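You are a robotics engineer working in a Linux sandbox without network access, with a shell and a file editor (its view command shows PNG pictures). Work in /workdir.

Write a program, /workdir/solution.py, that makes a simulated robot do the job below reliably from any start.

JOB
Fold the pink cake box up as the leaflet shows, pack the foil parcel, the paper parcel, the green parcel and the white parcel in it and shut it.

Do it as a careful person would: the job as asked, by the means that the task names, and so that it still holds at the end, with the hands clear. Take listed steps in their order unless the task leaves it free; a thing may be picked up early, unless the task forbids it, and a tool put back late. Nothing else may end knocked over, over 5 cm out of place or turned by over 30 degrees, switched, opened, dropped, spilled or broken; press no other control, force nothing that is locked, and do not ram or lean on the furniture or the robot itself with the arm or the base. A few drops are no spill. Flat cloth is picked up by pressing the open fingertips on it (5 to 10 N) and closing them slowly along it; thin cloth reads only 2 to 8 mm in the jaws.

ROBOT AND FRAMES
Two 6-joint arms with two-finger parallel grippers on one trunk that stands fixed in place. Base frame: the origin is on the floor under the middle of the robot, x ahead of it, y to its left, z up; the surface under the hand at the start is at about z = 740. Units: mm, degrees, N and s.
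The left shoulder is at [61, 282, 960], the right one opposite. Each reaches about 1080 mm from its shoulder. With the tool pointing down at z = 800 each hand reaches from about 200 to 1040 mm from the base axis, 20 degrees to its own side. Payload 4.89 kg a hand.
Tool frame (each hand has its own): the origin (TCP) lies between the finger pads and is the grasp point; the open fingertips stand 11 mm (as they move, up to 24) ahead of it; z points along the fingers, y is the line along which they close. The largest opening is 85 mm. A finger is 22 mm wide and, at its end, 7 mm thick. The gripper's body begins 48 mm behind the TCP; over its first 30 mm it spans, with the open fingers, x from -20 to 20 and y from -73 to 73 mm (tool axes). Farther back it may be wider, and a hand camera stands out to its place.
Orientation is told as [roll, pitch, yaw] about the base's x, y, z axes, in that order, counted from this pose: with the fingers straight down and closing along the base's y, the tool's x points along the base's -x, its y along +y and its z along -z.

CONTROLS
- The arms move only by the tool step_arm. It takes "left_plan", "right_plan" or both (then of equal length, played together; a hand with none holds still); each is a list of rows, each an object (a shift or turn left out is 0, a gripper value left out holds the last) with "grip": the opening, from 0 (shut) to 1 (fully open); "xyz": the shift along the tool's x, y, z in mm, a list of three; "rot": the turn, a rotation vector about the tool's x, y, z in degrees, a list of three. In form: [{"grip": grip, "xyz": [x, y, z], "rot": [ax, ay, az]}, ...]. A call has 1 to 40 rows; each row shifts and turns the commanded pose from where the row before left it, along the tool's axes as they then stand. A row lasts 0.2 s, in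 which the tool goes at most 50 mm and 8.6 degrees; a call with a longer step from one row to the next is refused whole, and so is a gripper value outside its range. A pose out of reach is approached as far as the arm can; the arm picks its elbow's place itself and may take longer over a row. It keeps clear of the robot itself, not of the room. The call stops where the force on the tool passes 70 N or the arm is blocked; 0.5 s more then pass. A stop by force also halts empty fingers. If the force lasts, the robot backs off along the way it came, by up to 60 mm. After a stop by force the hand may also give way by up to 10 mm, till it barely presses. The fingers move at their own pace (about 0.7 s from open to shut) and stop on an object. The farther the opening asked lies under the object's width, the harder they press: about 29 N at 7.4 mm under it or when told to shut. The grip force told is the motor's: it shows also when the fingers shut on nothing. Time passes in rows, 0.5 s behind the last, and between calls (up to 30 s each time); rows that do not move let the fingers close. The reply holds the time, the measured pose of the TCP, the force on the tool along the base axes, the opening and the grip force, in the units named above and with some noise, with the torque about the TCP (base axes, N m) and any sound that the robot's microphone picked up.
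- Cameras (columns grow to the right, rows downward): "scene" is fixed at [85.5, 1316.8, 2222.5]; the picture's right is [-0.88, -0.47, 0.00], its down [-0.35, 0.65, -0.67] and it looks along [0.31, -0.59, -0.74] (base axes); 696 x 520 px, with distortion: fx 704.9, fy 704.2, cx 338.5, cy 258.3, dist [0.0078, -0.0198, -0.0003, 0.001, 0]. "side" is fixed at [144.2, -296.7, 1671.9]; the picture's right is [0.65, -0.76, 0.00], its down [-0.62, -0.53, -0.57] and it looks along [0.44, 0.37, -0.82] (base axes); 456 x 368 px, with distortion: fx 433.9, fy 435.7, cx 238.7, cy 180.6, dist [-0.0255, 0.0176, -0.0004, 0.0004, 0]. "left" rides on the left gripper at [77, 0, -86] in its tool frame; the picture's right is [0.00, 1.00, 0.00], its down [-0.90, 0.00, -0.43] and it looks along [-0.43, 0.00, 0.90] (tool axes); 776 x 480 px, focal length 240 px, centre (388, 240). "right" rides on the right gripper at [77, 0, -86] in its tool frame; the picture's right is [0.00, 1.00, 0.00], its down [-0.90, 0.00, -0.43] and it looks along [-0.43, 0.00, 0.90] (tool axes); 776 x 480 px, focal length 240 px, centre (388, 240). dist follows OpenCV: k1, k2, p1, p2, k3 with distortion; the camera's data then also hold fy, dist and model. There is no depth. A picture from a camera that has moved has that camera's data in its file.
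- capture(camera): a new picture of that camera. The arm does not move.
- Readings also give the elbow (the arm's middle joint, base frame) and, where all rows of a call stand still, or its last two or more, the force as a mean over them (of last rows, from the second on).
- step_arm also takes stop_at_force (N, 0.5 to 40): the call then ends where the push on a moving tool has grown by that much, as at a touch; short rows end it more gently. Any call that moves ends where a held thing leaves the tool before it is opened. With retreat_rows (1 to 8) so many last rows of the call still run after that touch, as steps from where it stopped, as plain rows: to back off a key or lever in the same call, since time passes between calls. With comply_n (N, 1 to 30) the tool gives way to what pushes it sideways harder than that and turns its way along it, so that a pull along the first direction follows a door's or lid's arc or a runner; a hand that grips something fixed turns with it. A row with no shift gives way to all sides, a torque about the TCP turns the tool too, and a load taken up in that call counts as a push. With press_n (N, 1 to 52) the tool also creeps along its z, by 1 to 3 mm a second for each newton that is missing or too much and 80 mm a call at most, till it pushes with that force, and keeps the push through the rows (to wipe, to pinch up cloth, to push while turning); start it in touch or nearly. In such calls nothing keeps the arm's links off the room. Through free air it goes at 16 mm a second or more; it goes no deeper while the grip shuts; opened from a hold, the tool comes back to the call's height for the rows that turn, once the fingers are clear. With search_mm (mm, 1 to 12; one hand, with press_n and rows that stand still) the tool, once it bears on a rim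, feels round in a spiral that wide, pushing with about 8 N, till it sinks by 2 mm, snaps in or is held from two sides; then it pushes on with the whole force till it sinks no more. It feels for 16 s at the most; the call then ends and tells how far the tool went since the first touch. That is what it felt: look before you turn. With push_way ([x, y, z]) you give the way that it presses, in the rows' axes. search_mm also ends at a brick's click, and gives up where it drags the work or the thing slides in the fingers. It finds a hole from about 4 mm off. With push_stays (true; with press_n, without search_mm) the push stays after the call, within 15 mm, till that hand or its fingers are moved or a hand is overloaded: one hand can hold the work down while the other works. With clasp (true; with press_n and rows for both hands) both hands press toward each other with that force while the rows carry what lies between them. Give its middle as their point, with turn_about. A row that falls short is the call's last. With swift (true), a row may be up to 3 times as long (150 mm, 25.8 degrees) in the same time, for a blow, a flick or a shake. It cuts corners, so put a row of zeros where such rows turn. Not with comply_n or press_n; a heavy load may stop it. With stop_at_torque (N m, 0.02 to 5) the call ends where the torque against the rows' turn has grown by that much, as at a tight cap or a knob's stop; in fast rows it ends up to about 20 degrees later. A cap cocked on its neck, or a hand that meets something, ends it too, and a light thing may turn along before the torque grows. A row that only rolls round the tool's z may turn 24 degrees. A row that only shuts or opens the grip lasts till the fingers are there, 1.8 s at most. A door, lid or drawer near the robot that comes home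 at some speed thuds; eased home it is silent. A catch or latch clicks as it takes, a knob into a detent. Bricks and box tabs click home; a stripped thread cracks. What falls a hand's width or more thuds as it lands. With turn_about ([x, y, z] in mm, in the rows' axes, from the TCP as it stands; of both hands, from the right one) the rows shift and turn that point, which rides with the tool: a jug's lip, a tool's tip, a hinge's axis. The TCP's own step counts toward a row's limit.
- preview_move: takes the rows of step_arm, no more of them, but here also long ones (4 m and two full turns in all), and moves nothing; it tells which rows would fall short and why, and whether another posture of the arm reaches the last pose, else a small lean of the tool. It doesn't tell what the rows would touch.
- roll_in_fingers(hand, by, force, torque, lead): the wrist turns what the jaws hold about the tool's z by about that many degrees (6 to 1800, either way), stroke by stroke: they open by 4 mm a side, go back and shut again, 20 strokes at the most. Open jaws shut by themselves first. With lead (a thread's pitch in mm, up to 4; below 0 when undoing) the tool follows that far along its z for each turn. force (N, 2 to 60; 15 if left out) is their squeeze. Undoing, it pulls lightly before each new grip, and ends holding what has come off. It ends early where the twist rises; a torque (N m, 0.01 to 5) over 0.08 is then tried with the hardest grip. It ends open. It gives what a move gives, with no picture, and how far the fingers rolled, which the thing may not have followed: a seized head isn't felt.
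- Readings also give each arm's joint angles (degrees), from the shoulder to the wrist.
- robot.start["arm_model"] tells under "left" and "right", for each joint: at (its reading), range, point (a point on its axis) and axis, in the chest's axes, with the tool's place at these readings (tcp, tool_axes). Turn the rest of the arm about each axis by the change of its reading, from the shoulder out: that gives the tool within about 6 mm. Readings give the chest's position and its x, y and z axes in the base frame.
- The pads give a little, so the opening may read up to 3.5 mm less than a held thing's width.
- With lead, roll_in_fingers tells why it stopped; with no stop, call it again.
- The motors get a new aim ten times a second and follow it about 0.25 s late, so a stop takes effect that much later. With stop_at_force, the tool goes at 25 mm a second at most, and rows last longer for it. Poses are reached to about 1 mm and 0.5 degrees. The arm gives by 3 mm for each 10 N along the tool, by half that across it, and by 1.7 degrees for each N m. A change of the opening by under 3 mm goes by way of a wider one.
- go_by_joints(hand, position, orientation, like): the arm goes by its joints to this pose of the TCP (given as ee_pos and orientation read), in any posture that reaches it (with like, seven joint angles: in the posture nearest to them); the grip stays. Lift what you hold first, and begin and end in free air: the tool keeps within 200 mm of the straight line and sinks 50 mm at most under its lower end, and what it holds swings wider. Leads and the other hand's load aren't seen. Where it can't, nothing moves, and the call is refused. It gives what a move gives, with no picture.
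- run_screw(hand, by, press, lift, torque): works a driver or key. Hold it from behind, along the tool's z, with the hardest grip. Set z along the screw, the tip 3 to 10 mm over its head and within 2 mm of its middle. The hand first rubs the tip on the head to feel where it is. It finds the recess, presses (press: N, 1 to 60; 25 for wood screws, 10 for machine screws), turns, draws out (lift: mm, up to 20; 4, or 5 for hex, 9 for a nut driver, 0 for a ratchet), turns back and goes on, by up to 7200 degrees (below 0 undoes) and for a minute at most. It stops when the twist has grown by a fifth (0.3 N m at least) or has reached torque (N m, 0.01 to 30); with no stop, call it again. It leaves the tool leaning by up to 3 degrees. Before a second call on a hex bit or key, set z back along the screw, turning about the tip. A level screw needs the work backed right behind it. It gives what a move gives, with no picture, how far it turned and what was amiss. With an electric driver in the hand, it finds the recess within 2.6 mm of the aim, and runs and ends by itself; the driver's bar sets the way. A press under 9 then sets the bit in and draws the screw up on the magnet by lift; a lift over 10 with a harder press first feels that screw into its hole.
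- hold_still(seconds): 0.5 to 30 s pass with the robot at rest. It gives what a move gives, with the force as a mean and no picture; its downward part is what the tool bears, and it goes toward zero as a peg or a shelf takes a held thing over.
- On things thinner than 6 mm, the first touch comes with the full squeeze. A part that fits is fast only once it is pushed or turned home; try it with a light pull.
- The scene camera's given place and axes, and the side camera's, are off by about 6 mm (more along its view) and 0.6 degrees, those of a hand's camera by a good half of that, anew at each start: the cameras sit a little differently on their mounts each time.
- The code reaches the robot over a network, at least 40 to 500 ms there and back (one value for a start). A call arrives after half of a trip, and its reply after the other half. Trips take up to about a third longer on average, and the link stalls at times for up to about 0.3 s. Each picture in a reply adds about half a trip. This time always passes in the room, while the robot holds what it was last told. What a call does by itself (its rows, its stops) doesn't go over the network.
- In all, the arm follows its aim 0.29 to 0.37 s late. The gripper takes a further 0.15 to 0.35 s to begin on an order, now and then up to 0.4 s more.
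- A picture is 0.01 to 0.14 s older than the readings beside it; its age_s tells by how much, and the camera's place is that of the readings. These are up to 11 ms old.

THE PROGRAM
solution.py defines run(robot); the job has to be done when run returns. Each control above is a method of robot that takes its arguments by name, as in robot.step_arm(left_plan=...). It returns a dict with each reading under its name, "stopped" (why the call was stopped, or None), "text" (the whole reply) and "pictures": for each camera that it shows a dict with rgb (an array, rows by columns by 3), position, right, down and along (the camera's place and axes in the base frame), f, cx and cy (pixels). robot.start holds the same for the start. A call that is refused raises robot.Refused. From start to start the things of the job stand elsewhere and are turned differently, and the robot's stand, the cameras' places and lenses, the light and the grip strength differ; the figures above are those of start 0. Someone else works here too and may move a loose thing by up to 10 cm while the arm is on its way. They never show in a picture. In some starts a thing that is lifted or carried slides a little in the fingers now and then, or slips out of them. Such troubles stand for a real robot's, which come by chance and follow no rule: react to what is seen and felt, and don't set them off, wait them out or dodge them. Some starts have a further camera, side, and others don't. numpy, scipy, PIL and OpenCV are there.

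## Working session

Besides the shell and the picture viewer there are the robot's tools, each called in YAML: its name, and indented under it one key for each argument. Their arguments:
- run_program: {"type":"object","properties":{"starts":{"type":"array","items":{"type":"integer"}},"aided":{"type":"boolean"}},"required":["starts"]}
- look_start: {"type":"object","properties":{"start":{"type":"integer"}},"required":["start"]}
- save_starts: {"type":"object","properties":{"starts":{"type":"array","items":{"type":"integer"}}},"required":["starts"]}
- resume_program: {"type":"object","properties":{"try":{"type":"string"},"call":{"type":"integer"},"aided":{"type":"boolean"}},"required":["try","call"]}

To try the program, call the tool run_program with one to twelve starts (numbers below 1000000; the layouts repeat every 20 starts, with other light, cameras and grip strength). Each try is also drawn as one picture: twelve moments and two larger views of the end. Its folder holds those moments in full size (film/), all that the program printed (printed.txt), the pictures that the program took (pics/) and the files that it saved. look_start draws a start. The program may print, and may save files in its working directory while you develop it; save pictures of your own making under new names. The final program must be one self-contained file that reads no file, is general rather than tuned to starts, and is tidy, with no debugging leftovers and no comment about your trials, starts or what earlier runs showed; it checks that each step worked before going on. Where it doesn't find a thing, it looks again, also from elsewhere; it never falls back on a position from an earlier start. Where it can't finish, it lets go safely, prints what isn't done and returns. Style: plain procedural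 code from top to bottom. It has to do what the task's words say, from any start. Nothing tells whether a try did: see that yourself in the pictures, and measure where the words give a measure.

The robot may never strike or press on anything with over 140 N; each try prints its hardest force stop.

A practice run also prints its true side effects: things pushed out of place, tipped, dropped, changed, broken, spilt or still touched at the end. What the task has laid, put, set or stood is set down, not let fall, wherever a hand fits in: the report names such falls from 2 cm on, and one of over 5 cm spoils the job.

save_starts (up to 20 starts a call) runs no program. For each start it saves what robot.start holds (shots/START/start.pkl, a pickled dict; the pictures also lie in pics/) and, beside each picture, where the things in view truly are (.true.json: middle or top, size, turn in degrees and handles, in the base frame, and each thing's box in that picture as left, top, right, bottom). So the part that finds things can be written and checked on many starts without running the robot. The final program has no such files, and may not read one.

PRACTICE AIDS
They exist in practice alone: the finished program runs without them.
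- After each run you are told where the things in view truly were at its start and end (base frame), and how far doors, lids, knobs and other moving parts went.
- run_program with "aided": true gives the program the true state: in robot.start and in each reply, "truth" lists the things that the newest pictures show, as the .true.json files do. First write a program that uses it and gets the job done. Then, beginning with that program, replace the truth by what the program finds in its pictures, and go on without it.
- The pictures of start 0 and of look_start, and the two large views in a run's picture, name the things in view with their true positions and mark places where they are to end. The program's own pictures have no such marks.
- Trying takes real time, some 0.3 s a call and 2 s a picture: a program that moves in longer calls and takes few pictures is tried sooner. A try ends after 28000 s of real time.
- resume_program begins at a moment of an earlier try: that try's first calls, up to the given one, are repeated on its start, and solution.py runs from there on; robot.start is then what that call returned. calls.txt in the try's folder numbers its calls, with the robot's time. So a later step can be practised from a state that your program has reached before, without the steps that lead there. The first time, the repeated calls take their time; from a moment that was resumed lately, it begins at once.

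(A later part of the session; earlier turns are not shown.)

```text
start 186: the program ran to its end; ended at 1444 s after 464 calls; force stops 0; side effects: none; picture: runs/065_start186/film.png
truly, at the start (base frame, mm): pink cake box middle [550.0, 264.0, 741.0], turned -74.0 degrees; foil parcel middle [712.0, -103.0, 754.0], turned 132.0 degrees; pink cake box inside top [554.0, 265.0, 742.0], turned -74.0 degrees; paper parcel middle [668.0, -146.0, 754.0], turned 131.0 degrees; green parcel middle [623.0, -189.0, 754.0], turned 130.0 degrees; white parcel middle [578.0, -232.0, 754.0], turned 129.0 degrees; serving tray middle [645.0, -167.0, 745.0], turned 131.0 degrees; pink cake box back wall middle [645.0, 291.0, 741.0], turned to -0.0 degrees (shut 90.0, open 0.0); pink cake box right back ear middle [680.0, 163.0, 741.0], turned to 0.0 degrees (shut 90.0, open 0.0); pink cake box right outer wall middle [589.0, 132.0, 741.0], turned to 0.0 degrees (shut 90.0, open 0.0); pink cake box right wall top middle [599.0, 99.0, 741.0], turned to 0.0 degrees (shut 90.0, open 0.0); pink cake box lid middle [738.0, 319.0, 741.0], turned to 0.0 degrees (shut 90.0, open 0.0); pink cake box right lid wing middle [774.0, 202.0, 741.0], turned to 0.0 degrees (shut 90.0, open 0.0); pink cake box right inner wall middle [608.0, 66.0, 741.0], turned to 0.0 degrees (shut 90.0, open 0.0); pink cake box front wall middle [457.0, 237.0, 741.0], turned to 0.0 degrees (shut 90.0, open 0.0); pink cake box right front ear middle [495.0, 109.0, 741.0], turned to -0.0 degrees (shut 90.0, open 0.0)
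truly, at the end (base frame, mm): pink cake box middle [462.0, 155.0, 741.0], turned -78.0 degrees; foil parcel middle [452.0, 228.0, 752.0], turned -167.0 degrees; pink cake box inside top [466.0, 155.0, 742.0], turned -78.0 degrees; paper parcel middle [481.0, 82.0, 752.0], turned -170.0 degrees; green parcel middle [458.0, 193.0, 752.0], turned -167.0 degrees; white parcel middle [472.0, 139.0, 752.0], turned -168.0 degrees; pink cake box right wall top middle [483.0, 53.0, 805.0], turned to 85.4 degrees (shut 90.0, open 0.0); pink cake box right front ear middle [445.0, 45.0, 774.0], turned to 89.6 degrees (shut 90.0, open 0.0); pink cake box right outer wall middle [484.0, 51.0, 773.0], turned to 89.6 degrees (shut 90.0, open 0.0); pink cake box right lid wing middle [480.0, 59.0, 778.0], turned to 90.3 degrees (shut 90.0, open 0.0); pink cake box right inner wall middle [483.0, 56.0, 774.0], turned to 93.9 degrees (shut 90.0, open 0.0); serving tray middle [645.0, -167.0, 745.0], turned 131.0 degrees; pink cake box right back ear middle [518.0, 60.0, 771.0], turned to 89.6 degrees (shut 90.0, open 0.0); pink cake box lid middle [462.0, 155.0, 803.0], turned to 90.6 degrees (shut 90.0, open 0.0)
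truly, parts that move: pink cake box back wall turns from 90 (shut) to 0 (open) degrees: -0 at the start, -0.1 to 156.3 on the way, 91.2 at the end; pink cake box right back ear turns from 90 (shut) to 0 (open) degrees: 0 at the start, -53.6 to 139.2 on the way, 89.6 at the end; pink cake box right outer wall turns from 90 (shut) to 0 (open) degrees: 0 at the start, -0.4 to 90.4 on the way, 89.6 at the end; pink cake box right wall top turns from 90 (shut) to 0 (open) degrees: 0 at the start, -0.7 to 91.2 on the way, 85.4 at the end; pink cake box lid turns from 90 (shut) to 0 (open) degrees: 0 at the start, -54.1 to 90.6 on the way, 90.6 at the end; pink cake box right lid wing turns from 90 (shut) to 0 (open) degrees: 0 at the start, 0 to 151.5 on the way, 90.3 at the end; pink cake box right inner wall turns from 90 (shut) to 0 (open) degrees: 0 at the start, 0 to 125.1 on the way, 93.9 at the end; pink cake box front wall turns from 90 (shut) to 0 (open) degrees: 0 at the start, 0 to 148.8 on the way, 84.9 at the end
The box is folded, packed and shut.

start 187: the program ran to its end; ended at 1429 s after 471 calls; force stops 0; side effects: none; picture: runs/065_start187/film.png
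truly, at the start (base frame, mm): pink cake box middle [567.0, 245.0, 741.0], turned 8.0 degrees; foil parcel middle [554.0, -30.0, 754.0], turned 179.0 degrees; pink cake box inside top [566.0, 249.0, 742.0], turned 8.0 degrees; paper parcel middle [555.0, -92.0, 754.0], turned 178.0 degrees; green parcel middle [556.0, -154.0, 754.0], turned 177.0 degrees; white parcel middle [558.0, -216.0, 754.0], turned 176.0 degrees; pink cake box right back ear middle [684.0, 360.0, 741.0], turned to 0.0 degrees (shut 90.0, open 0.0); pink cake box right lid wing middle [659.0, 458.0, 741.0], turned to 0.0 degrees (shut 90.0, open 0.0); pink cake box right outer wall middle [703.0, 265.0, 741.0], turned to 0.0 degrees (shut 90.0, open 0.0); pink cake box right wall top middle [737.0, 270.0, 741.0], turned to 0.0 degrees (shut 90.0, open 0.0); pink cake box right inner wall middle [771.0, 275.0, 741.0], turned to 0.0 degrees (shut 90.0, open 0.0); pink cake box back wall middle [552.0, 342.0, 741.0], turned to -0.0 degrees (shut 90.0, open 0.0); cake box leaflet middle [795.0, 615.0, 873.0], turned -74.0 degrees; serving tray middle [555.0, -123.0, 745.0], turned 178.0 degrees; pink cake box lid middle [538.0, 438.0, 741.0], turned to 0.0 degrees (shut 90.0, open 0.0); pink cake box right front ear middle [712.0, 169.0, 741.0], turned to -0.0 degrees (shut 90.0, open 0.0)
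truly, at the end (base frame, mm): pink cake box middle [458.0, 176.0, 741.0], turned -78.0 degrees; foil parcel middle [444.0, 248.0, 752.0], turned -166.0 degrees; pink cake box inside top [462.0, 177.0, 742.0], turned -78.0 degrees; paper parcel middle [476.0, 107.0, 752.0], turned -169.0 degrees; green parcel middle [455.0, 215.0, 752.0], turned -166.0 degrees; white parcel middle [466.0, 161.0, 752.0], turned -168.0 degrees; serving tray middle [555.0, -123.0, 745.0], turned 178.0 degrees; pink cake box right wall top middle [479.0, 74.0, 805.0], turned to 81.0 degrees (shut 90.0, open 0.0); red tea towel middle [408.0, -402.0, 758.0], its own corners [[400.0, -503.0, 741.0], [349.0, -390.0, 743.0], [368.0, -303.0, 745.0], [514.0, -394.0, 741.0]], 21% lying open; pink cake box right front ear middle [440.0, 66.0, 774.0], turned to 89.6 degrees (shut 90.0, open 0.0); pink cake box right outer wall middle [479.0, 72.0, 773.0], turned to 89.6 degrees (shut 90.0, open 0.0); pink cake box right lid wing middle [476.0, 80.0, 778.0], turned to 89.1 degrees (shut 90.0, open 0.0); pink cake box right inner wall middle [478.0, 77.0, 774.0], turned to 98.3 degrees (shut 90.0, open 0.0); pink cake box right back ear middle [514.0, 82.0, 771.0], turned to 89.6 degrees (shut 90.0, open 0.0); cake box leaflet middle [795.0, 615.0, 873.0], turned -74.0 degrees
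truly, parts that move: pink cake box right back ear turns from 90 (shut) to 0 (open) degrees: 0 at the start, -61 to 137.5 on the way, 89.6 at the end; pink cake box right lid wing turns from 90 (shut) to 0 (open) degrees: 0 at the start, 0 to 146.9 on the way, 89.1 at the end; pink cake box right outer wall turns from 90 (shut) to 0 (open) degrees: 0 at the start, -0.2 to 90.4 on the way, 89.6 at the end; pink cake box right wall top turns from 90 (shut) to 0 (open) degrees: 0 at the start, -0.5 to 87.7 on the way, 81 at the end; pink cake box right inner wall turns from 90 (shut) to 0 (open) degrees: 0 at the start, 0 to 124.5 on the way, 98.3 at the end; pink cake box back wall turns from 90 (shut) to 0 (open) degrees: -0 at the start, -0.1 to 158.3 on the way, 91.2 at the end; pink cake box lid turns from 90 (shut) to 0 (open) degrees: 0 at the start, -57.6 to 90.6 on the way, 90.6 at the end; pink cake box right front ear turns from 90 (shut) to 0 (open) degrees: -0 at the start, -19.2 to 144.4 on the way, 89.6 at the end
The box is folded, packed and shut.

start 188: the program ran to its end; ended at 1482 s after 463 calls; force stops 0; side effects: none; picture: runs/065_start188/film.png
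truly, at the start (base frame, mm): pink cake box middle [494.0, 174.0, 741.0], turned -88.0 degrees; foil parcel middle [523.0, -333.0, 754.0], turned -21.0 degrees; pink cake box inside top [498.0, 174.0, 742.0], turned -88.0 degrees; paper parcel middle [543.0, -274.0, 754.0], turned -22.0 degrees; green parcel middle [564.0, -215.0, 754.0], turned -23.0 degrees; white parcel middle [584.0, -157.0, 754.0], turned -24.0 degrees; serving tray middle [554.0, -245.0, 745.0], turned -22.0 degrees; pink cake box back wall middle [592.0, 177.0, 741.0], turned to -0.0 degrees (shut 90.0, open 0.0); pink cake box lid middle [689.0, 181.0, 741.0], turned to 0.0 degrees (shut 90.0, open 0.0); pink cake box left back ear middle [586.0, 310.0, 741.0], turned to 0.0 degrees (shut 90.0, open 0.0); pink cake box left lid wing middle [687.0, 303.0, 741.0], turned to 0.0 degrees (shut 90.0, open 0.0); pink cake box right back ear middle [595.0, 44.0, 741.0], turned to 0.0 degrees (shut 90.0, open 0.0); pink cake box left outer wall middle [489.0, 312.0, 741.0], turned to 0.0 degrees (shut 90.0, open 0.0); pink cake box right lid wing middle [696.0, 59.0, 741.0], turned to 0.0 degrees (shut 90.0, open 0.0); pink cake box tuck flap middle [783.0, 184.0, 741.0], turned to -0.0 degrees (shut 90.0, open 0.0); pink cake box left wall top middle [488.0, 346.0, 741.0], turned to 0.0 degrees (shut 90.0, open 0.0)
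truly, at the end (base frame, mm): pink cake box middle [460.0, 154.0, 741.0], turned -79.0 degrees; pink cake box inside top [464.0, 155.0, 742.0], turned -79.0 degrees; green parcel middle [456.0, 190.0, 752.0], turned 12.0 degrees; white parcel middle [466.0, 137.0, 752.0], turned 12.0 degrees; pink cake box right wall top middle [480.0, 52.0, 805.0], turned to 85.2 degrees (shut 90.0, open 0.0); serving tray middle [554.0, -245.0, 745.0], turned -22.0 degrees; pink cake box right front ear middle [442.0, 45.0, 774.0], turned to 89.6 degrees (shut 90.0, open 0.0); pink cake box right lid wing middle [477.0, 58.0, 778.0], turned to 89.1 degrees (shut 90.0, open 0.0); pink cake box right outer wall middle [481.0, 50.0, 773.0], turned to 89.6 degrees (shut 90.0, open 0.0); pink cake box right inner wall middle [480.0, 55.0, 774.0], turned to 94.1 degrees (shut 90.0, open 0.0); pink cake box right back ear middle [515.0, 59.0, 771.0], turned to 89.6 degrees (shut 90.0, open 0.0); pink cake box lid middle [460.0, 154.0, 803.0], turned to 90.6 degrees (shut 90.0, open 0.0)
truly, parts that move: pink cake box back wall turns from 90 (shut) to 0 (open) degrees: -0 at the start, -0.1 to 157 on the way, 91.2 at the end; pink cake box lid turns from 90 (shut) to 0 (open) degrees: 0 at the start, -54.7 to 90.7 on the way, 90.6 at the end; pink cake box left back ear turns from 90 (shut) to 0 (open) degrees: 0 at the start, -30.7 to 137.6 on the way, 89.6 at the end; pink cake box left lid wing turns from 90 (shut) to 0 (open) degrees: 0 at the start, 0 to 147.2 on the way, 89.1 at the end; pink cake box right back ear turns from 90 (shut) to 0 (open) degrees: 0 at the start, -56.2 to 137.9 on the way, 89.6 at the end; pink cake box left outer wall turns from 90 (shut) to 0 (open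) degrees: 0 at the start, -0.1 to 90.4 on the way, 89.6 at the end; pink cake box right lid wing turns from 90 (shut) to 0 (open) degrees: 0 at the start, 0 to 147.5 on the way, 89.1 at the end; pink cake box tuck flap turns from 90 (shut) to 0 (open) degrees: -0 at the start, -13.4 to 113.4 on the way, 88.9 at the end
The box is folded, packed and shut.

start 189: the program ran to its end; ended at 1550 s after 496 calls; force stops 1, the hardest at 70 N; side effects: none; picture: runs/065_start189/film.png
truly, at the start (base frame, mm): pink cake box middle [479.0, 164.0, 741.0], turned -120.0 degrees; foil parcel middle [494.0, -163.0, 754.0], turned -95.0 degrees; pink cake box inside top [482.0, 162.0, 742.0], turned -120.0 degrees; paper parcel middle [556.0, -166.0, 754.0], turned -96.0 degrees; green parcel middle [618.0, -170.0, 754.0], turned -97.0 degrees; white parcel middle [680.0, -174.0, 754.0], turned -98.0 degrees; pink cake box back wall middle [564.0, 116.0, 741.0], turned to -0.0 degrees (shut 90.0, open 0.0); pink cake box left back ear middle [628.0, 232.0, 741.0], turned to 0.0 degrees (shut 90.0, open 0.0); pink cake box lid middle [648.0, 68.0, 741.0], turned to 0.0 degrees (shut 90.0, open 0.0); pink cake box left outer wall middle [547.0, 284.0, 741.0], turned to 0.0 degrees (shut 90.0, open 0.0); pink cake box right back ear middle [497.0, 1.0, 741.0], turned to 0.0 degrees (shut 90.0, open 0.0); pink cake box right outer wall middle [411.0, 44.0, 741.0], turned to 0.0 degrees (shut 90.0, open 0.0); pink cake box front wall middle [394.0, 212.0, 741.0], turned to 0.0 degrees (shut 90.0, open 0.0); pink cake box left lid wing middle [710.0, 173.0, 741.0], turned to 0.0 degrees (shut 90.0, open 0.0); pink cake box left wall top middle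 [564.0, 314.0, 741.0], turned to 0.0 degrees (shut 90.0, open 0.0); pink cake box right lid wing middle [590.0, -39.0, 741.0], turned to 0.0 degrees (shut 90.0, open 0.0)
truly, at the end (base frame, mm): pink cake box middle [461.0, 153.0, 741.0], turned -79.0 degrees; foil parcel middle [449.0, 223.0, 752.0], turned -168.0 degrees; pink cake box inside top [465.0, 154.0, 742.0], turned -79.0 degrees; paper parcel middle [478.0, 85.0, 752.0], turned -171.0 degrees; green parcel middle [456.0, 189.0, 752.0], turned -168.0 degrees; white parcel middle [468.0, 137.0, 752.0], turned -169.0 degrees; pink cake box right wall top middle [480.0, 51.0, 805.0], turned to 81.6 degrees (shut 90.0, open 0.0); serving tray middle [587.0, -169.0, 745.0], turned -96.0 degrees; pink cake box right front ear middle [442.0, 44.0, 774.0], turned to 89.6 degrees (shut 90.0, open 0.0); pink cake box right lid wing middle [478.0, 57.0, 778.0], turned to 89.1 degrees (shut 90.0, open 0.0); pink cake box right outer wall middle [481.0, 49.0, 773.0], turned to 89.6 degrees (shut 90.0, open 0.0); pink cake box right inner wall middle [480.0, 54.0, 774.0], turned to 97.7 degrees (shut 90.0, open 0.0); pink cake box right back ear middle [515.0, 58.0, 771.0], turned to 89.6 degrees (shut 90.0, open 0.0); pink cake box lid middle [461.0, 153.0, 803.0], turned to 90.6 degrees (shut 90.0, open 0.0)
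truly, parts that move: pink cake box back wall turns from 90 (shut) to 0 (open) degrees: -0 at the start, -0.1 to 155.6 on the way, 91.2 at the end; pink cake box left back ear turns from 90 (shut) to 0 (open) degrees: 0 at the start, -27.6 to 137.9 on the way, 89.6 at the end; pink cake box lid turns from 90 (shut) to 0 (open) degrees: 0 at the start, -53.3 to 90.6 on the way, 90.6 at the end; pink cake box left outer wall turns from 90 (shut) to 0 (open) degrees: 0 at the start, -0.1 to 90.4 on the way, 89.6 at the end; pink cake box right back ear turns from 90 (shut) to 0 (open) degrees: 0 at the start, -51.3 to 139.5 on the way, 89.6 at the end; pink cake box right outer wall turns from 90 (shut) to 0 (open) degrees: 0 at the start, -0.4 to 90.4 on the way, 89.6 at the end; pink cake box front wall turns from 90 (shut) to 0 (open) degrees: 0 at the start, 0 to 149.4 on the way, 84.6 at the end; pink cake box left lid wing turns from 90 (shut) to 0 (open) degrees: 0 at the start, 0 to 150.3 on the way, 89.6 at the end
While trying to raise the right wall: the right hand was stopped: stopped in row 6 (left hand): the force on the tool passed its limit at 70 N (the readings are from after the stop); the commanded pose is now the measured one
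While trying to raise the right wall: the finger lost the edge
The box is folded, packed and shut.

start 190: the program ran to its end; ended at 1507 s after 470 calls; force stops 0; side effects: none; picture: runs/065_start190/film.png
truly, at the start (base frame, mm): pink cake box middle [551.0, 243.0, 741.0], turned 35.0 degrees; foil parcel middle [584.0, -204.0, 754.0], turned -6.0 degrees; pink cake box inside top [549.0, 247.0, 742.0], turned 35.0 degrees; paper parcel middle [589.0, -143.0, 754.0], turned -7.0 degrees; green parcel middle [593.0, -81.0, 754.0], turned -8.0 degrees; white parcel middle [598.0, -19.0, 754.0], turned -9.0 degrees; blue dish cloth middle [640.0, -398.0, 759.0], its own corners [[735.0, -459.0, 743.0], [688.0, -367.0, 742.0], [603.0, -307.0, 741.0], [598.0, -508.0, 742.0]], 26% lying open; pink cake box right outer wall middle [664.0, 322.0, 741.0], turned to 0.0 degrees (shut 90.0, open 0.0); pink cake box right front ear middle [715.0, 240.0, 741.0], turned to -0.0 degrees (shut 90.0, open 0.0); pink cake box right wall top middle [692.0, 342.0, 741.0], turned to 0.0 degrees (shut 90.0, open 0.0); pink cake box right inner wall middle [720.0, 361.0, 741.0], turned to 0.0 degrees (shut 90.0, open 0.0); pink cake box front wall middle [607.0, 163.0, 741.0], turned to 0.0 degrees (shut 90.0, open 0.0); pink cake box right back ear middle [605.0, 399.0, 741.0], turned to 0.0 degrees (shut 90.0, open 0.0); serving tray middle [591.0, -112.0, 745.0], turned -7.0 degrees; pink cake box back wall middle [495.0, 324.0, 741.0], turned to -0.0 degrees (shut 90.0, open 0.0); pink cake box right lid wing middle [539.0, 475.0, 741.0], turned to 0.0 degrees (shut 90.0, open 0.0)
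truly, at the end (base frame, mm): pink cake box middle [456.0, 151.0, 741.0], turned -79.0 degrees; foil parcel middle [447.0, 220.0, 752.0], turned 12.0 degrees; pink cake box inside top [460.0, 152.0, 742.0], turned -79.0 degrees; paper parcel middle [475.0, 81.0, 752.0], turned 10.0 degrees; green parcel middle [454.0, 185.0, 752.0], turned 12.0 degrees; white parcel middle [464.0, 132.0, 752.0], turned 11.0 degrees; pink cake box right wall top middle [476.0, 49.0, 805.0], turned to 83.6 degrees (shut 90.0, open 0.0); serving tray middle [591.0, -112.0, 745.0], turned -7.0 degrees; pink cake box right front ear middle [437.0, 42.0, 774.0], turned to 89.6 degrees (shut 90.0, open 0.0); pink cake box right lid wing middle [473.0, 55.0, 778.0], turned to 89.1 degrees (shut 90.0, open 0.0); pink cake box right outer wall middle [476.0, 47.0, 773.0], turned to 89.6 degrees (shut 90.0, open 0.0); pink cake box right inner wall middle [475.0, 52.0, 774.0], turned to 95.7 degrees (shut 90.0, open 0.0); pink cake box right back ear middle [511.0, 56.0, 771.0], turned to 89.6 degrees (shut 90.0, open 0.0); red tea towel middle [408.0, -402.0, 758.0], its own corners [[400.0, -503.0, 741.0], [349.0, -390.0, 743.0], [368.0, -303.0, 745.0], [514.0, -394.0, 741.0]], 21% lying open; cake box leaflet middle [783.0, 691.0, 873.0], turned -87.0 degrees; pink cake box lid middle [456.0, 151.0, 803.0], turned to 90.6 degrees (shut 90.0, open 0.0)
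truly, parts that move: pink cake box right outer wall turns from 90 (shut) to 0 (open) degrees: 0 at the start, -0.6 to 90.4 on the way, 89.6 at the end; pink cake box right front ear turns from 90 (shut) to 0 (open) degrees: -0 at the start, -19.3 to 143.1 on the way, 89.6 at the end; pink cake box right wall top turns from 90 (shut) to 0 (open) degrees: 0 at the start, -0.6 to 89.1 on the way, 83.6 at the end; pink cake box right inner wall turns from 90 (shut) to 0 (open) degrees: 0 at the start, 0 to 125.1 on the way, 95.7 at the end; pink cake box front wall turns from 90 (shut) to 0 (open) degrees: 0 at the start, 0 to 148.9 on the way, 84.9 at the end; pink cake box right back ear turns from 90 (shut) to 0 (open) degrees: 0 at the start, -52.1 to 138.4 on the way, 89.6 at the end; pink cake box back wall turns from 90 (shut) to 0 (open) degrees: -0 at the start, -0.1 to 155.9 on the way, 91.2 at the end; pink cake box right lid wing turns from 90 (shut) to 0 (open) degrees: 0 at the start, 0 to 148.1 on the way, 89.1 at the end
The box is folded, packed and shut.

start 191: the program ran to its end; ended at 1513 s after 479 calls; force stops 0; side effects: none; picture: runs/065_start191/film.png
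truly, at the start (base frame, mm): pink cake box middle [482.0, 299.0, 741.0], turned -103.0 degrees; foil parcel middle [565.0, -64.0, 754.0], turned 171.0 degrees; pink cake box inside top [486.0, 298.0, 742.0], turned -103.0 degrees; paper parcel middle [557.0, -126.0, 754.0], turned 170.0 degrees; green parcel middle [549.0, -187.0, 754.0], turned 169.0 degrees; white parcel middle [541.0, -249.0, 754.0], turned 168.0 degrees; pink cake box back wall middle [578.0, 277.0, 741.0], turned to -0.0 degrees (shut 90.0, open 0.0); pink cake box right back ear middle [547.0, 148.0, 741.0], turned to 0.0 degrees (shut 90.0, open 0.0); pink cake box lid middle [672.0, 256.0, 741.0], turned to 0.0 degrees (shut 90.0, open 0.0); pink cake box right outer wall middle [452.0, 164.0, 741.0], turned to 0.0 degrees (shut 90.0, open 0.0); pink cake box left back ear middle [605.0, 408.0, 741.0], turned to 0.0 degrees (shut 90.0, open 0.0); pink cake box right wall top middle [444.0, 130.0, 741.0], turned to 0.0 degrees (shut 90.0, open 0.0); pink cake box right lid wing middle [648.0, 137.0, 741.0], turned to 0.0 degrees (shut 90.0, open 0.0); pink cake box front wall middle [386.0, 320.0, 741.0], turned to 0.0 degrees (shut 90.0, open 0.0); pink cake box left outer wall middle [512.0, 433.0, 741.0], turned to 0.0 degrees (shut 90.0, open 0.0); pink cake box right inner wall middle [437.0, 97.0, 741.0], turned to 0.0 degrees (shut 90.0, open 0.0)
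truly, at the end (base frame, mm): pink cake box middle [463.0, 156.0, 741.0], turned -78.0 degrees; foil parcel middle [450.0, 227.0, 752.0], turned -166.0 degrees; pink cake box inside top [467.0, 157.0, 742.0], turned -78.0 degrees; paper parcel middle [480.0, 87.0, 752.0], turned -169.0 degrees; green parcel middle [458.0, 193.0, 752.0], turned -166.0 degrees; white parcel middle [468.0, 140.0, 752.0], turned -167.0 degrees; serving tray middle [552.0, -156.0, 745.0], turned 170.0 degrees; pink cake box right wall top middle [485.0, 55.0, 805.0], turned to 83.1 degrees (shut 90.0, open 0.0); pink cake box right front ear middle [446.0, 46.0, 774.0], turned to 89.6 degrees (shut 90.0, open 0.0); pink cake box right lid wing middle [482.0, 60.0, 778.0], turned to 89.1 degrees (shut 90.0, open 0.0); pink cake box right outer wall middle [485.0, 52.0, 773.0], turned to 89.6 degrees (shut 90.0, open 0.0); pink cake box right inner wall middle [484.0, 57.0, 774.0], turned to 96.2 degrees (shut 90.0, open 0.0); pink cake box right back ear middle [519.0, 62.0, 771.0], turned to 89.6 degrees (shut 90.0, open 0.0); red tea towel middle [458.0, -452.0, 758.0], its own corners [[450.0, -553.0, 741.0], [399.0, -440.0, 743.0], [418.0, -353.0, 745.0], [564.0, -444.0, 741.0]], 21% lying open; pink cake box lid middle [463.0, 156.0, 803.0], turned to 90.6 degrees (shut 90.0, open 0.0)
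truly, parts that move: pink cake box back wall turns from 90 (shut) to 0 (open) degrees: -0 at the start, -0.1 to 155.7 on the way, 91.2 at the end; pink cake box right back ear turns from 90 (shut) to 0 (open) degrees: 0 at the start, -51.4 to 139 on the way, 89.6 at the end; pink cake box lid turns from 90 (shut) to 0 (open) degrees: 0 at the start, -53.2 to 90.6 on the way, 90.6 at the end; pink cake box right outer wall turns from 90 (shut) to 0 (open) degrees: 0 at the start, -0.1 to 90.4 on the way, 89.6 at the end; pink cake box left back ear turns from 90 (shut) to 0 (open) degrees: 0 at the start, -27.7 to 138.9 on the way, 89.6 at the end; pink cake box right wall top turns from 90 (shut) to 0 (open) degrees: 0 at the start, -0.7 to 88.9 on the way, 83.1 at the end; pink cake box right lid wing turns from 90 (shut) to 0 (open) degrees: 0 at the start, 0 to 147.6 on the way, 89.1 at the end; pink cake box front wall turns from 90 (shut) to 0 (open) degrees: 0 at the start, 0 to 149.3 on the way, 84.6 at the end
The box is folded, packed and shut.
```

```bash
cd /workdir && cat dev/ends.py && python3 dev/ends.py 065 && ls runs/065_start189 runs/065_start189/film | head -40
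```

```text
import sys,glob,os
from PIL import Image, ImageDraw
runs=sorted(glob.glob(f'runs/{sys.argv[1]}_start*'))
W,H=260,200
im=Image.new('RGB',(W*6,H*((len(runs)+1)//2)))
for i,r in enumerate(runs):
    p=sorted(glob.glob(r+'/pics/*.png'),key=lambda f:int(os.path.basename(f).split('_')[0]))
    lefts=[k for k,f in enumerate(p) if 'left' in f]
    a=Image.open(p[lefts[-1]-1]).convert('RGB').crop((270,30,510,215)).resize((W,H))
    b=Image.open(p[lefts[-1]]).convert('RGB').crop((270,20,510,205)).resize((W,H))
    c=Image.open(sorted(glob.glob(r+'/film/*'))[-1]).convert('RGB').crop((100,120,520,443)).resize((W,H))
    for k,x in enumerate((a,b,c)): im.paste(x,((i%2*3+k)*W,i//2*H))
    ImageDraw.Draw(im).text((i%2*3*W+3,i//2*H+3),r.split('start')[1],fill='yellow')
im.save('/tmp/sheet.png')
runs/065_start189:
calls.txt
film
film.png
pics
printed.txt
solution.py

runs/065_start189/film:
00_0s.png
01_49s.png
02_95s.png
03_157s.png
04_222s.png
05_342s.png
06_539s.png
07_749s.png
08_976s.png
09_1146s.png
10_1346s.png
11_1550s.png
```

View /tmp/sheet.png

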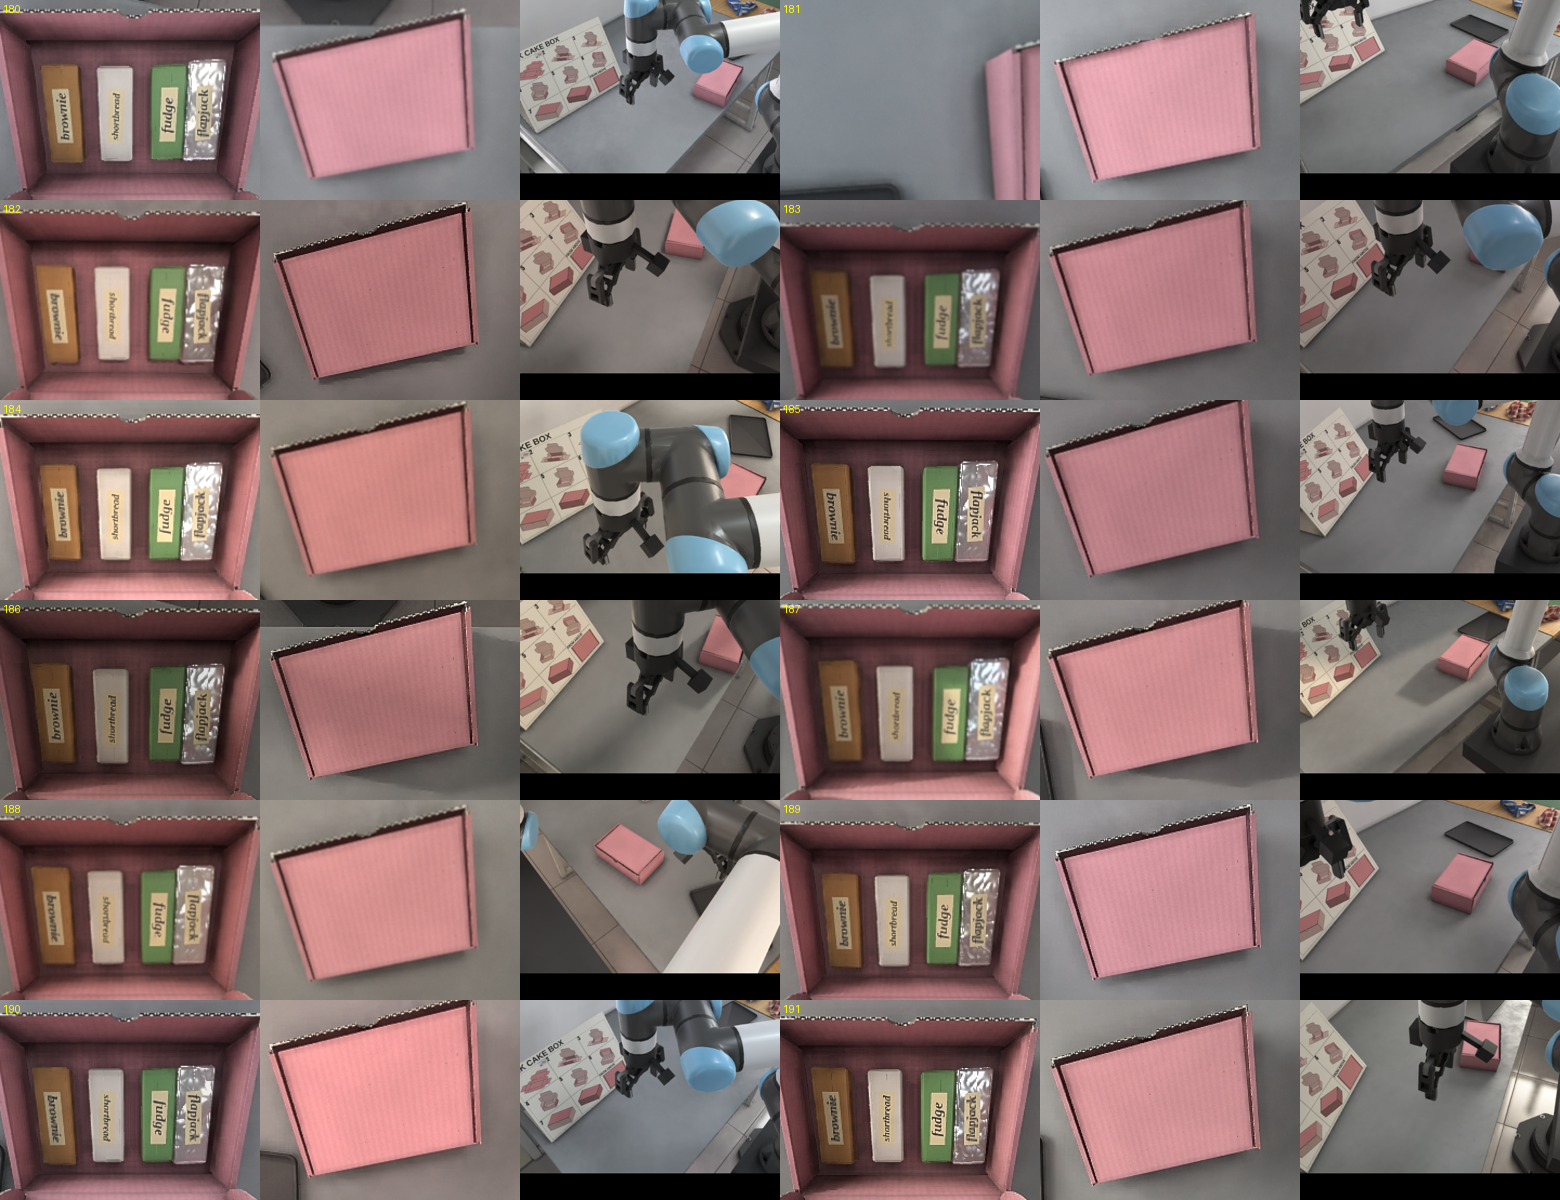

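```bash
cd /workdir && grep -n -i "force on the tool\|stopped" runs/065_start189/calls.txt | head -20; echo; head -c 1500 runs/065_start189/calls.txt; echo; ls runs/065_start181/pics | grep png | tail -16; grep -n "def raise_outer_wall" -B2 -A45 src/f_fold.py
```

```text
1 3.9 s step_arm
2 4.1 s capture
3 8.6 s step_arm
4 8.7 s capture
5 13.0 s step_arm
6 13.2 s capture
7 19.8 s step_arm
8 20.0 s capture
9 24.5 s step_arm
10 24.6 s capture
11 28.3 s step_arm
12 34.0 s step_arm
13 36.9 s step_arm
14 38.5 s step_arm
15 40.8 s step_arm
16 43.3 s step_arm
17 45.3 s step_arm
18 48.5 s step_arm
19 52.6 s step_arm
20 54.1 s step_arm
21 58.1 s step_arm
22 62.5 s step_arm
23 65.9 s step_arm
24 71.6 s hold_still
25 75.2 s step_arm
26 77.6 s step_arm
27 79.2 s step_arm
28 80.7 s step_arm
29 85.5 s step_arm
30 85.7 s capture
31 90.2 s step_arm
32 90.3 s capture
33 94.9 s step_arm
34 98.3 s step_arm
35 100.9 s step_arm
36 107.2 s step_arm
37 110.3 s step_arm
38 131.0 s hold_still
39 134.4 s step_arm
40 136.8 s step_arm
41 138.4 s step_arm
42 142.6 s step_arm
43 142.8 s capture
44 147.3 s step_arm
45 147.4 s capture
46 152.3 s step_arm
47 156.7 s step_arm
48 160.0 s step_arm
49 161.6 s step_arm
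50 165.6 s step_arm
51 167.6 s step_arm
52 170.4 s step_arm
53 175.5 s step_arm
54 177.2 s step_arm
55 181.2 s step_arm
56 185.6 s step_arm
57 187.8 s step_arm
58 190.3 s step_arm
59 191.9 s step_arm
60 197.6 s step_arm
61 197.7 s capture
62 202.2 s step_arm
63 202.3 s capture
64 207.2 s step_arm
65 211.0 s step_arm
66 212.8 s step_arm
67 215.1 s step_arm
68 216.7 s step_arm
69 219.7 s step_arm
70 222.5 s step_arm
71 226.1 s step_arm
72 230.9 s step_arm
73 236.6 s hold_still
74 240.8 s step_arm
75 241.9 s step_arm
76 246.3 s step_arm
77 251.3 s step_arm
78 260.1 s s
483_right.png
485_right.png
487_right.png
491_right.png
499_left.png
501_right.png
504_right.png
536_left.png
538_right.png
540_right.png
555_left.png
557_right.png
559_right.png
574_left.png
576_right.png
578_right.png
206-
207-
208:def raise_outer_wall(s):
209-    """Pries up the side's far end; a leaning finger then runs in under it like a ramp."""
210-    def under(v, z, lean):
211-        return pose((-8, s * v, z), tool(-90 * s, 0, s * lean))
212-
213-    hand = HAND[s]
214-    hold_floor(s)
215-    if S.folds[f'{hand} outer wall'] < 15:
216-        pry(hand, (-8, s * 172), (0, s), 65.5, tool(-90 * s), top=53)
217-        wait(2)
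218-        move(hand, [under(270, 45, 0)], speed=10)
219-    else:
220-        reach(hand, pose((-8, s * 270, 45), tool(-90 * s), 0), 150)
221-    move(hand, [under(262, 40, 38), under(255, 9.5, 38)], speed=10)
222-    if move(hand, [under(215, 10, 38)], speed=5, stop_at_force=8):
223-        raise Trouble('the finger did not get under the side wall')
224-    move(hand, [under(*step) for step in (
225-        (200, 11, 47), (185, 12, 47), (170, 15, 47), (152, 25, 47), (135, 40, 40), (122, 48, 30), (117, 50, 25))], speed=6)
226-    wait(10)
227-    move(hand, [under(150, 35, 35), under(215, 40, 40), under(260, 90, 40)], speed=15)
228-    S.folds.update({f'{hand} outer wall': 55, f'{hand} inner wall': 22})
229-
230-
231-def roll_inner_wall(s):
232-    """Open jaws straddle the wall's ridge and close as they turn upright; the other hand presses the tabs home."""
233-    def astride(angle, out=0, up=0, slack=0):
234-        lean = (180 - angle) / 2
235-        opening = 100 * sin(lean) + 7 * cos(lean) - slack
236-        ridge = vec(0, s * (103.3 + out + slack / 2 * cos(lean)), 64 + up)
237-        tip = ridge + (50 * cos(lean) - 3.5 * sin(lean)) * vec(0, -s * sin(lean), -cos(lean))
238-        return pose(tip, tool(0, 0, s * lean), opening, tips(opening))
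239-
240-    def rolled(angle):
241-        out, slack = np.interp(angle, [100, 130, 170], [6, 4, 0]), np.interp(angle, [100, 160], [5, 0])
242-        return astride(angle, play * out, np.interp(angle, [90, 140, 180], [12 * (1 - play), 0, 6]), play * slack)
243-
244-    hand, other, clicks = HAND[s], HAND[-s], S.clicks
245-    # An inner wall that has been rolled before no longer draws the outer one upright; the outer finger then has to.
246-    play = 0.2 if S.folds[f'{hand} wall top'] > 20 else 1
247-    hold_floor(s)
248-    reach(hand, astride(90, 160, 50), 160)
249-    move(hand, [astride(90, 150, 25)])
250-    move(hand, [astride(90, *step) for step in ((95, 28), (55, 42), (28, 38), (10, 24), (3, 12), (7 * play, 14 - 10 * play, 3 * play))], speed=8)
251-    move(hand, [rolled(angle) for angle in (100, 110, 120, 130)], speed=3, spin=2.5)
252-    move(other, [backed(S.aim[other], 130)], speed=25)
253-    move(hand, [rolled(angle) for angle in (140, 150, 160, 170)], speed=3, spin=2.5)
```

```bash
cd /workdir && cat src/b_move.py; grep -n "def shut_lid" -A50 src/f_fold.py
```

```text
# ---------------------------------------------------------------- moving the hands
# A pose is (TCP, tool axes, opening in mm or None), in the base frame.

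def tool(yaw=0, to_u=0, to_v=0):
    """Tool axes with the fingers down, turned by yaw, the hand then leaning toward +u and +v."""
    lean = np.hypot(to_u, to_v)
    return (turn((-to_v, to_u, 0), lean) if lean else np.eye(3)) @ turn(UP, yaw) @ DOWNWARD


def pointing(fingers, camera_side):
    z = unit(fingers)
    x = unit(camera_side - z * (camera_side @ z))
    return np.array([x, np.cross(z, x), z]).T


def tips(opening):
    """How far the fingertips stand ahead of the TCP."""
    return np.interp(opening, [0, 20, 40, 60, 85], [24, 23.3, 21.3, 17.8, 11])


def pose(tip, axes, opening=None, ahead=24, place=None):
    """The pose that brings the fingertips to a point, with point and axes in the box frame."""
    place = S.place if place is None else place
    axes = turn(UP, place[2]) @ axes
    return on_table(place, tip) - axes[:, 2] * ahead, axes, opening


def shifted(old, shift=(0, 0, 0), opening=None):
    return old[0] + turn(UP, S.place[2]) @ vec(*shift), old[1], opening


def backed(old, distance, opening=None):
    return old[0] - old[1][:, 2] * distance, old[1], opening


def lifted(old, height):
    return vec(*old[0][:2], max(old[0][2], TABLE + height)), old[1], old[2]


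def measured(hand):
    axes = Rotation.from_euler('xyz', S.reply[hand + '_orientation'], degrees=True).as_matrix() @ DOWNWARD
    return vec(*S.reply[hand + '_ee_pos']), axes, None


def opening_of(hand):
    return S.reply[hand + '_width']


def tip_of(hand):
    position, axes, _ = measured(hand)
    return in_frame(S.place, position + axes[:, 2] * tips(opening_of(hand)))


def split(start, way, speed, spin):
    steps = []
    for old, new in zip([start] + way, way):
        twist = Rotation.from_matrix(old[1].T @ new[1]).as_rotvec(degrees=True)
        count = int(np.ceil(max(1, np.linalg.norm(new[0] - old[0]) / speed, np.linalg.norm(twist) / spin) - 0.001))
        for part in np.arange(1, count + 1) / count:
            axes = old[1] @ Rotation.from_rotvec(twist * part, degrees=True).as_matrix()
            steps.append((old[0] + (new[0] - old[0]) * part, axes, new[2]))
    return steps


def rows_for(hand, steps):
    rows = []
    for old, new in zip([S.aim[hand]] + steps, steps):
        rows.append({'xyz': (old[1].T @ (new[0] - old[0])).tolist(),
                     'rot': Rotation.from_matrix(old[1].T @ new[1]).as_rotvec(degrees=True).tolist()})
        if new[2] is not None:
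            rows[-1]['grip'] = float(np.clip(new[2] / 85, 0, 1))
    return rows


def note(reply):
    S.reply = reply
    S.clicks += sum(line.count('click') for line in reply['text'].splitlines() if 'heard' in line)


def track_aim(hand, steps, jolt):
    """Rows start from the commanded pose, which cannot be read and which touches shift. A Kalman filter keeps track of it."""
    def spread(mm, degrees):
        return np.diag(np.repeat([mm, degrees], 3) ** 2)

    position, axes, _ = measured(hand)
    before, last = ([S.aim[hand]] + steps)[-2:]
    carry = np.eye(6)
    carry[:3, 3:] = np.radians(np.cross(np.eye(3), last[0] - S.aim[hand][0]).T)
    doubt = carry @ S.doubt[hand] @ carry.T + spread(*jolt)
    load = np.linalg.norm(S.reply[hand + '_wrist_force'])
    noise = spread(0.5 + 0.04 * np.linalg.norm(last[0] - before[0]) + 0.5 * load, 0.25 + 0.05 * load)
    gain = doubt @ np.linalg.inv(doubt + noise)
    fix = gain @ np.r_[position - last[0], Rotation.from_matrix(axes @ last[1].T).as_rotvec(degrees=True)]
    S.doubt[hand] = doubt - gain @ doubt
    S.aim[hand] = last[0] + fix[:3], Rotation.from_rotvec(fix[3:], degrees=True).as_matrix() @ last[1], None


def send(steps, **options):
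    """One call of step_arm. Tells why the call ended early, if it did."""
    try:
        note(S.robot.step_arm(**{hand + '_plan': rows_for(hand, steps[hand]) for hand in steps}, **options))
    except S.robot.Refused as refusal:
        raise Trouble(f'a move was refused ({refusal})')
    text = S.reply['text']
    stop = 'out of reach' if 'out of reach' in text else 'touch' if 'as much as was asked' in text else S.reply['stopped']
    for hand, way in steps.items():
        here = measured(hand)
        if stop == 'touch':
            track_aim(hand, [min(split(S.aim[hand], way, 0.25, 0.25), key=lambda step: np.linalg.norm(step[0] - here[0]))], (1, 0.5))
        elif stop:
            track_aim(hand, [here] * 2, (4, 1))
        elif 'press_n' in options:
            track_aim(hand, [(here[0], way[-1][1])] * 2, (6, 0.3))
        else:
            track_aim(hand, way, (0.1, 0.02))
    return stop


def move(hand, way, speed=45, spin=8, carrying=False, **options):
    """Takes a hand through poses, by so many mm and degrees a row. Tells whether a touch ended it."""
    S.pressing.discard(hand)
    while way:
        steps = split(S.aim[hand], way, speed, spin)
        sent, way = steps[:40], steps[40:]
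        stop = send({hand: sent}, **options)
        if stop == 'touch':
            return True
        if stop and 'held thing left' in S.reply['text'] and not carrying:
            way = steps[int(re.search(r'stopped in row (\d+)', S.reply['text'])[1]) - 1:]
        elif stop:
            raise Trouble(f'the {hand} hand was stopped: {stop}')
    return False


def press(hand, direction, force, way=None, speed=3, **options):
    """Pushes along a direction of the box frame, standing still or through some poses."""
    push_way = S.aim[hand][1].T @ turn(UP, S.place[2]) @ direction
    move(hand, way or [S.aim[hand]] * 4, speed, press_n=force, push_way=push_way.tolist(), **options)
    if options.get('push_stays'):
        S.pressing.add(hand)


def grip(hand, opening):
    move(hand, [shifted(S.aim[hand], opening=opening)] * 4)


def wait(seconds):
    note(S.robot.hold_still(seconds=seconds))


def reach(hand, goal, height, speed=45):
    """Up to a height over the table, across, and down to a pose."""
    move(hand, [lifted(S.aim[hand], height), lifted(goal, height), goal], speed)


def hold_down(hand, spot, axes, force, opening=0, slide=0):
    """Pins a thing to the table; the push stays while the other hand works. The hand may come down a little farther along u."""
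    def at(height, along=0):
        return pose((spot[0] + along, spot[1], low + height), axes, opening, tips(opening))

    low = 11 * np.sqrt(1 - axes[2, 2] ** 2)
    reach(hand, at(10, slide), 150)
    if slide:
        move(hand, [at(8)], speed=5)
    if not move(hand, [at(-6)], speed=1, stop_at_force=3) or tip_of(hand)[2] > low + 9:
        raise Trouble('the fingers did not come down where they should')
    press(hand, -UP, force, push_stays=True)


def back_off(hand, distance=80):
    """Lets go of any card and draws the fingers out the way that they point."""
    if 1 < opening_of(hand) < 15:
        move(hand, [shifted(S.aim[hand], opening=28)] * 4, stop_at_force=40)
    move(hand, [backed(S.aim[hand], distance)], speed=25)


def let_go():
    for hand in sorted(HAND.values(), key=lambda hand: hand in S.pressing):
        if S.aim[hand][0][2] < TABLE + 200 or 1 < opening_of(hand) < 15:
            try:
                back_off(hand)
            except Trouble as trouble:
                print(f'While letting go: {trouble}')


def one_by_one(goals):
    """Takes the hands to their poses in turn. Arms that stand in each other's way first step aside."""
    for _ in range(3):
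        with contextlib.suppress(Trouble):
            for hand, goal in goals.items():
                reach(hand, goal, 300)
            return
        for s, hand in HAND.items():
            with contextlib.suppress(Trouble):
                move(hand, [(S.aim[hand][0] + vec(0, s * 100, 0), S.aim[hand][1], None)], speed=20)
    raise Trouble('the arms are blocked')


def travel(goals):
    """Both hands go high over the table to their poses, or else to their resting places; at once if they can."""
    resting = {hand: (vec(440, 240 + s * 420, TABLE + 360), DOWNWARD, 85) for s, hand in HAND.items() if hand not in goals}
    targets = {**resting, **goals}
    ways = {hand: [S.aim[hand]] * 4 * (hand in goals) + [lifted(S.aim[hand], 300), lifted(goal, 300), goal, goal] for hand, goal in targets.items()}
    while ways:
        steps = {hand: split(S.aim[hand], way, 48, 8.4) for hand, way in ways.items()}
        count = min(40, max(map(len, steps.values())))
        if send({hand: (way + way[-1:] * count)[:count] for hand, way in steps.items()}):
            return one_by_one(targets)
        ways = {hand: way[count:] for hand, way in steps.items() if way[count:]}
377:def shut_lid():
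378-    """Jaws astride the crease curl the flap in behind the front wall; the rear finger then presses the lid down."""
379-    if lid_slope() < 125:
380-        swing_lid_over()
381-    elif lid_slope() < 160:
382-        reach('left', backed(over_crease(lid_slope(), 55), 30, 80), 250)
383-    else:
384-        reach('left', jaws_at(vec(-2, 0, 110), 85, 78), 250)
385-    # A shut finger behind the back wall keeps the box from sliding away.
386-    aside, near = pose((110, -170, 70), tool(-90, 15, -35), 0), pose((100, -20, 45), tool(-90, 33, -38))
387-    reach('right', aside, 150)
388-    move('right', [near], speed=20)
389-    move('right', [shifted(near, (-24, 20, -7))], speed=4)
390-    if lid_slope() < 160:
391-        for lid, flap, down_flap in ((142, 80, 38), (148, 90, 38), (152, 104, 34), (158, 108, 30), (164, 102, 30)):
392-            move('left', [over_crease(lid, flap, down_flap)] * 3, speed=3, spin=2)
393-        for height, back, opening in ((84, 108, 54), (78, 98, 60), (73, 90, 68), (70, 85, 78)):
394-            move('left', [jaws_at(vec(-11, 0, height), back, opening)] * 3, speed=2, spin=2)
395-    move('left', [shifted(S.aim['left'], (0, 0, 55 - tip_of('left')[2]))], speed=1, stop_at_force=15)
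396-    wait(20)
397-    move('left', [shifted(S.aim['left'], (0, 0, 25))], speed=3)
398-    move('right', [near, aside], speed=20)
399-    S.folds.update({'back wall': 90, 'lid': 90, 'flap': 90})
```

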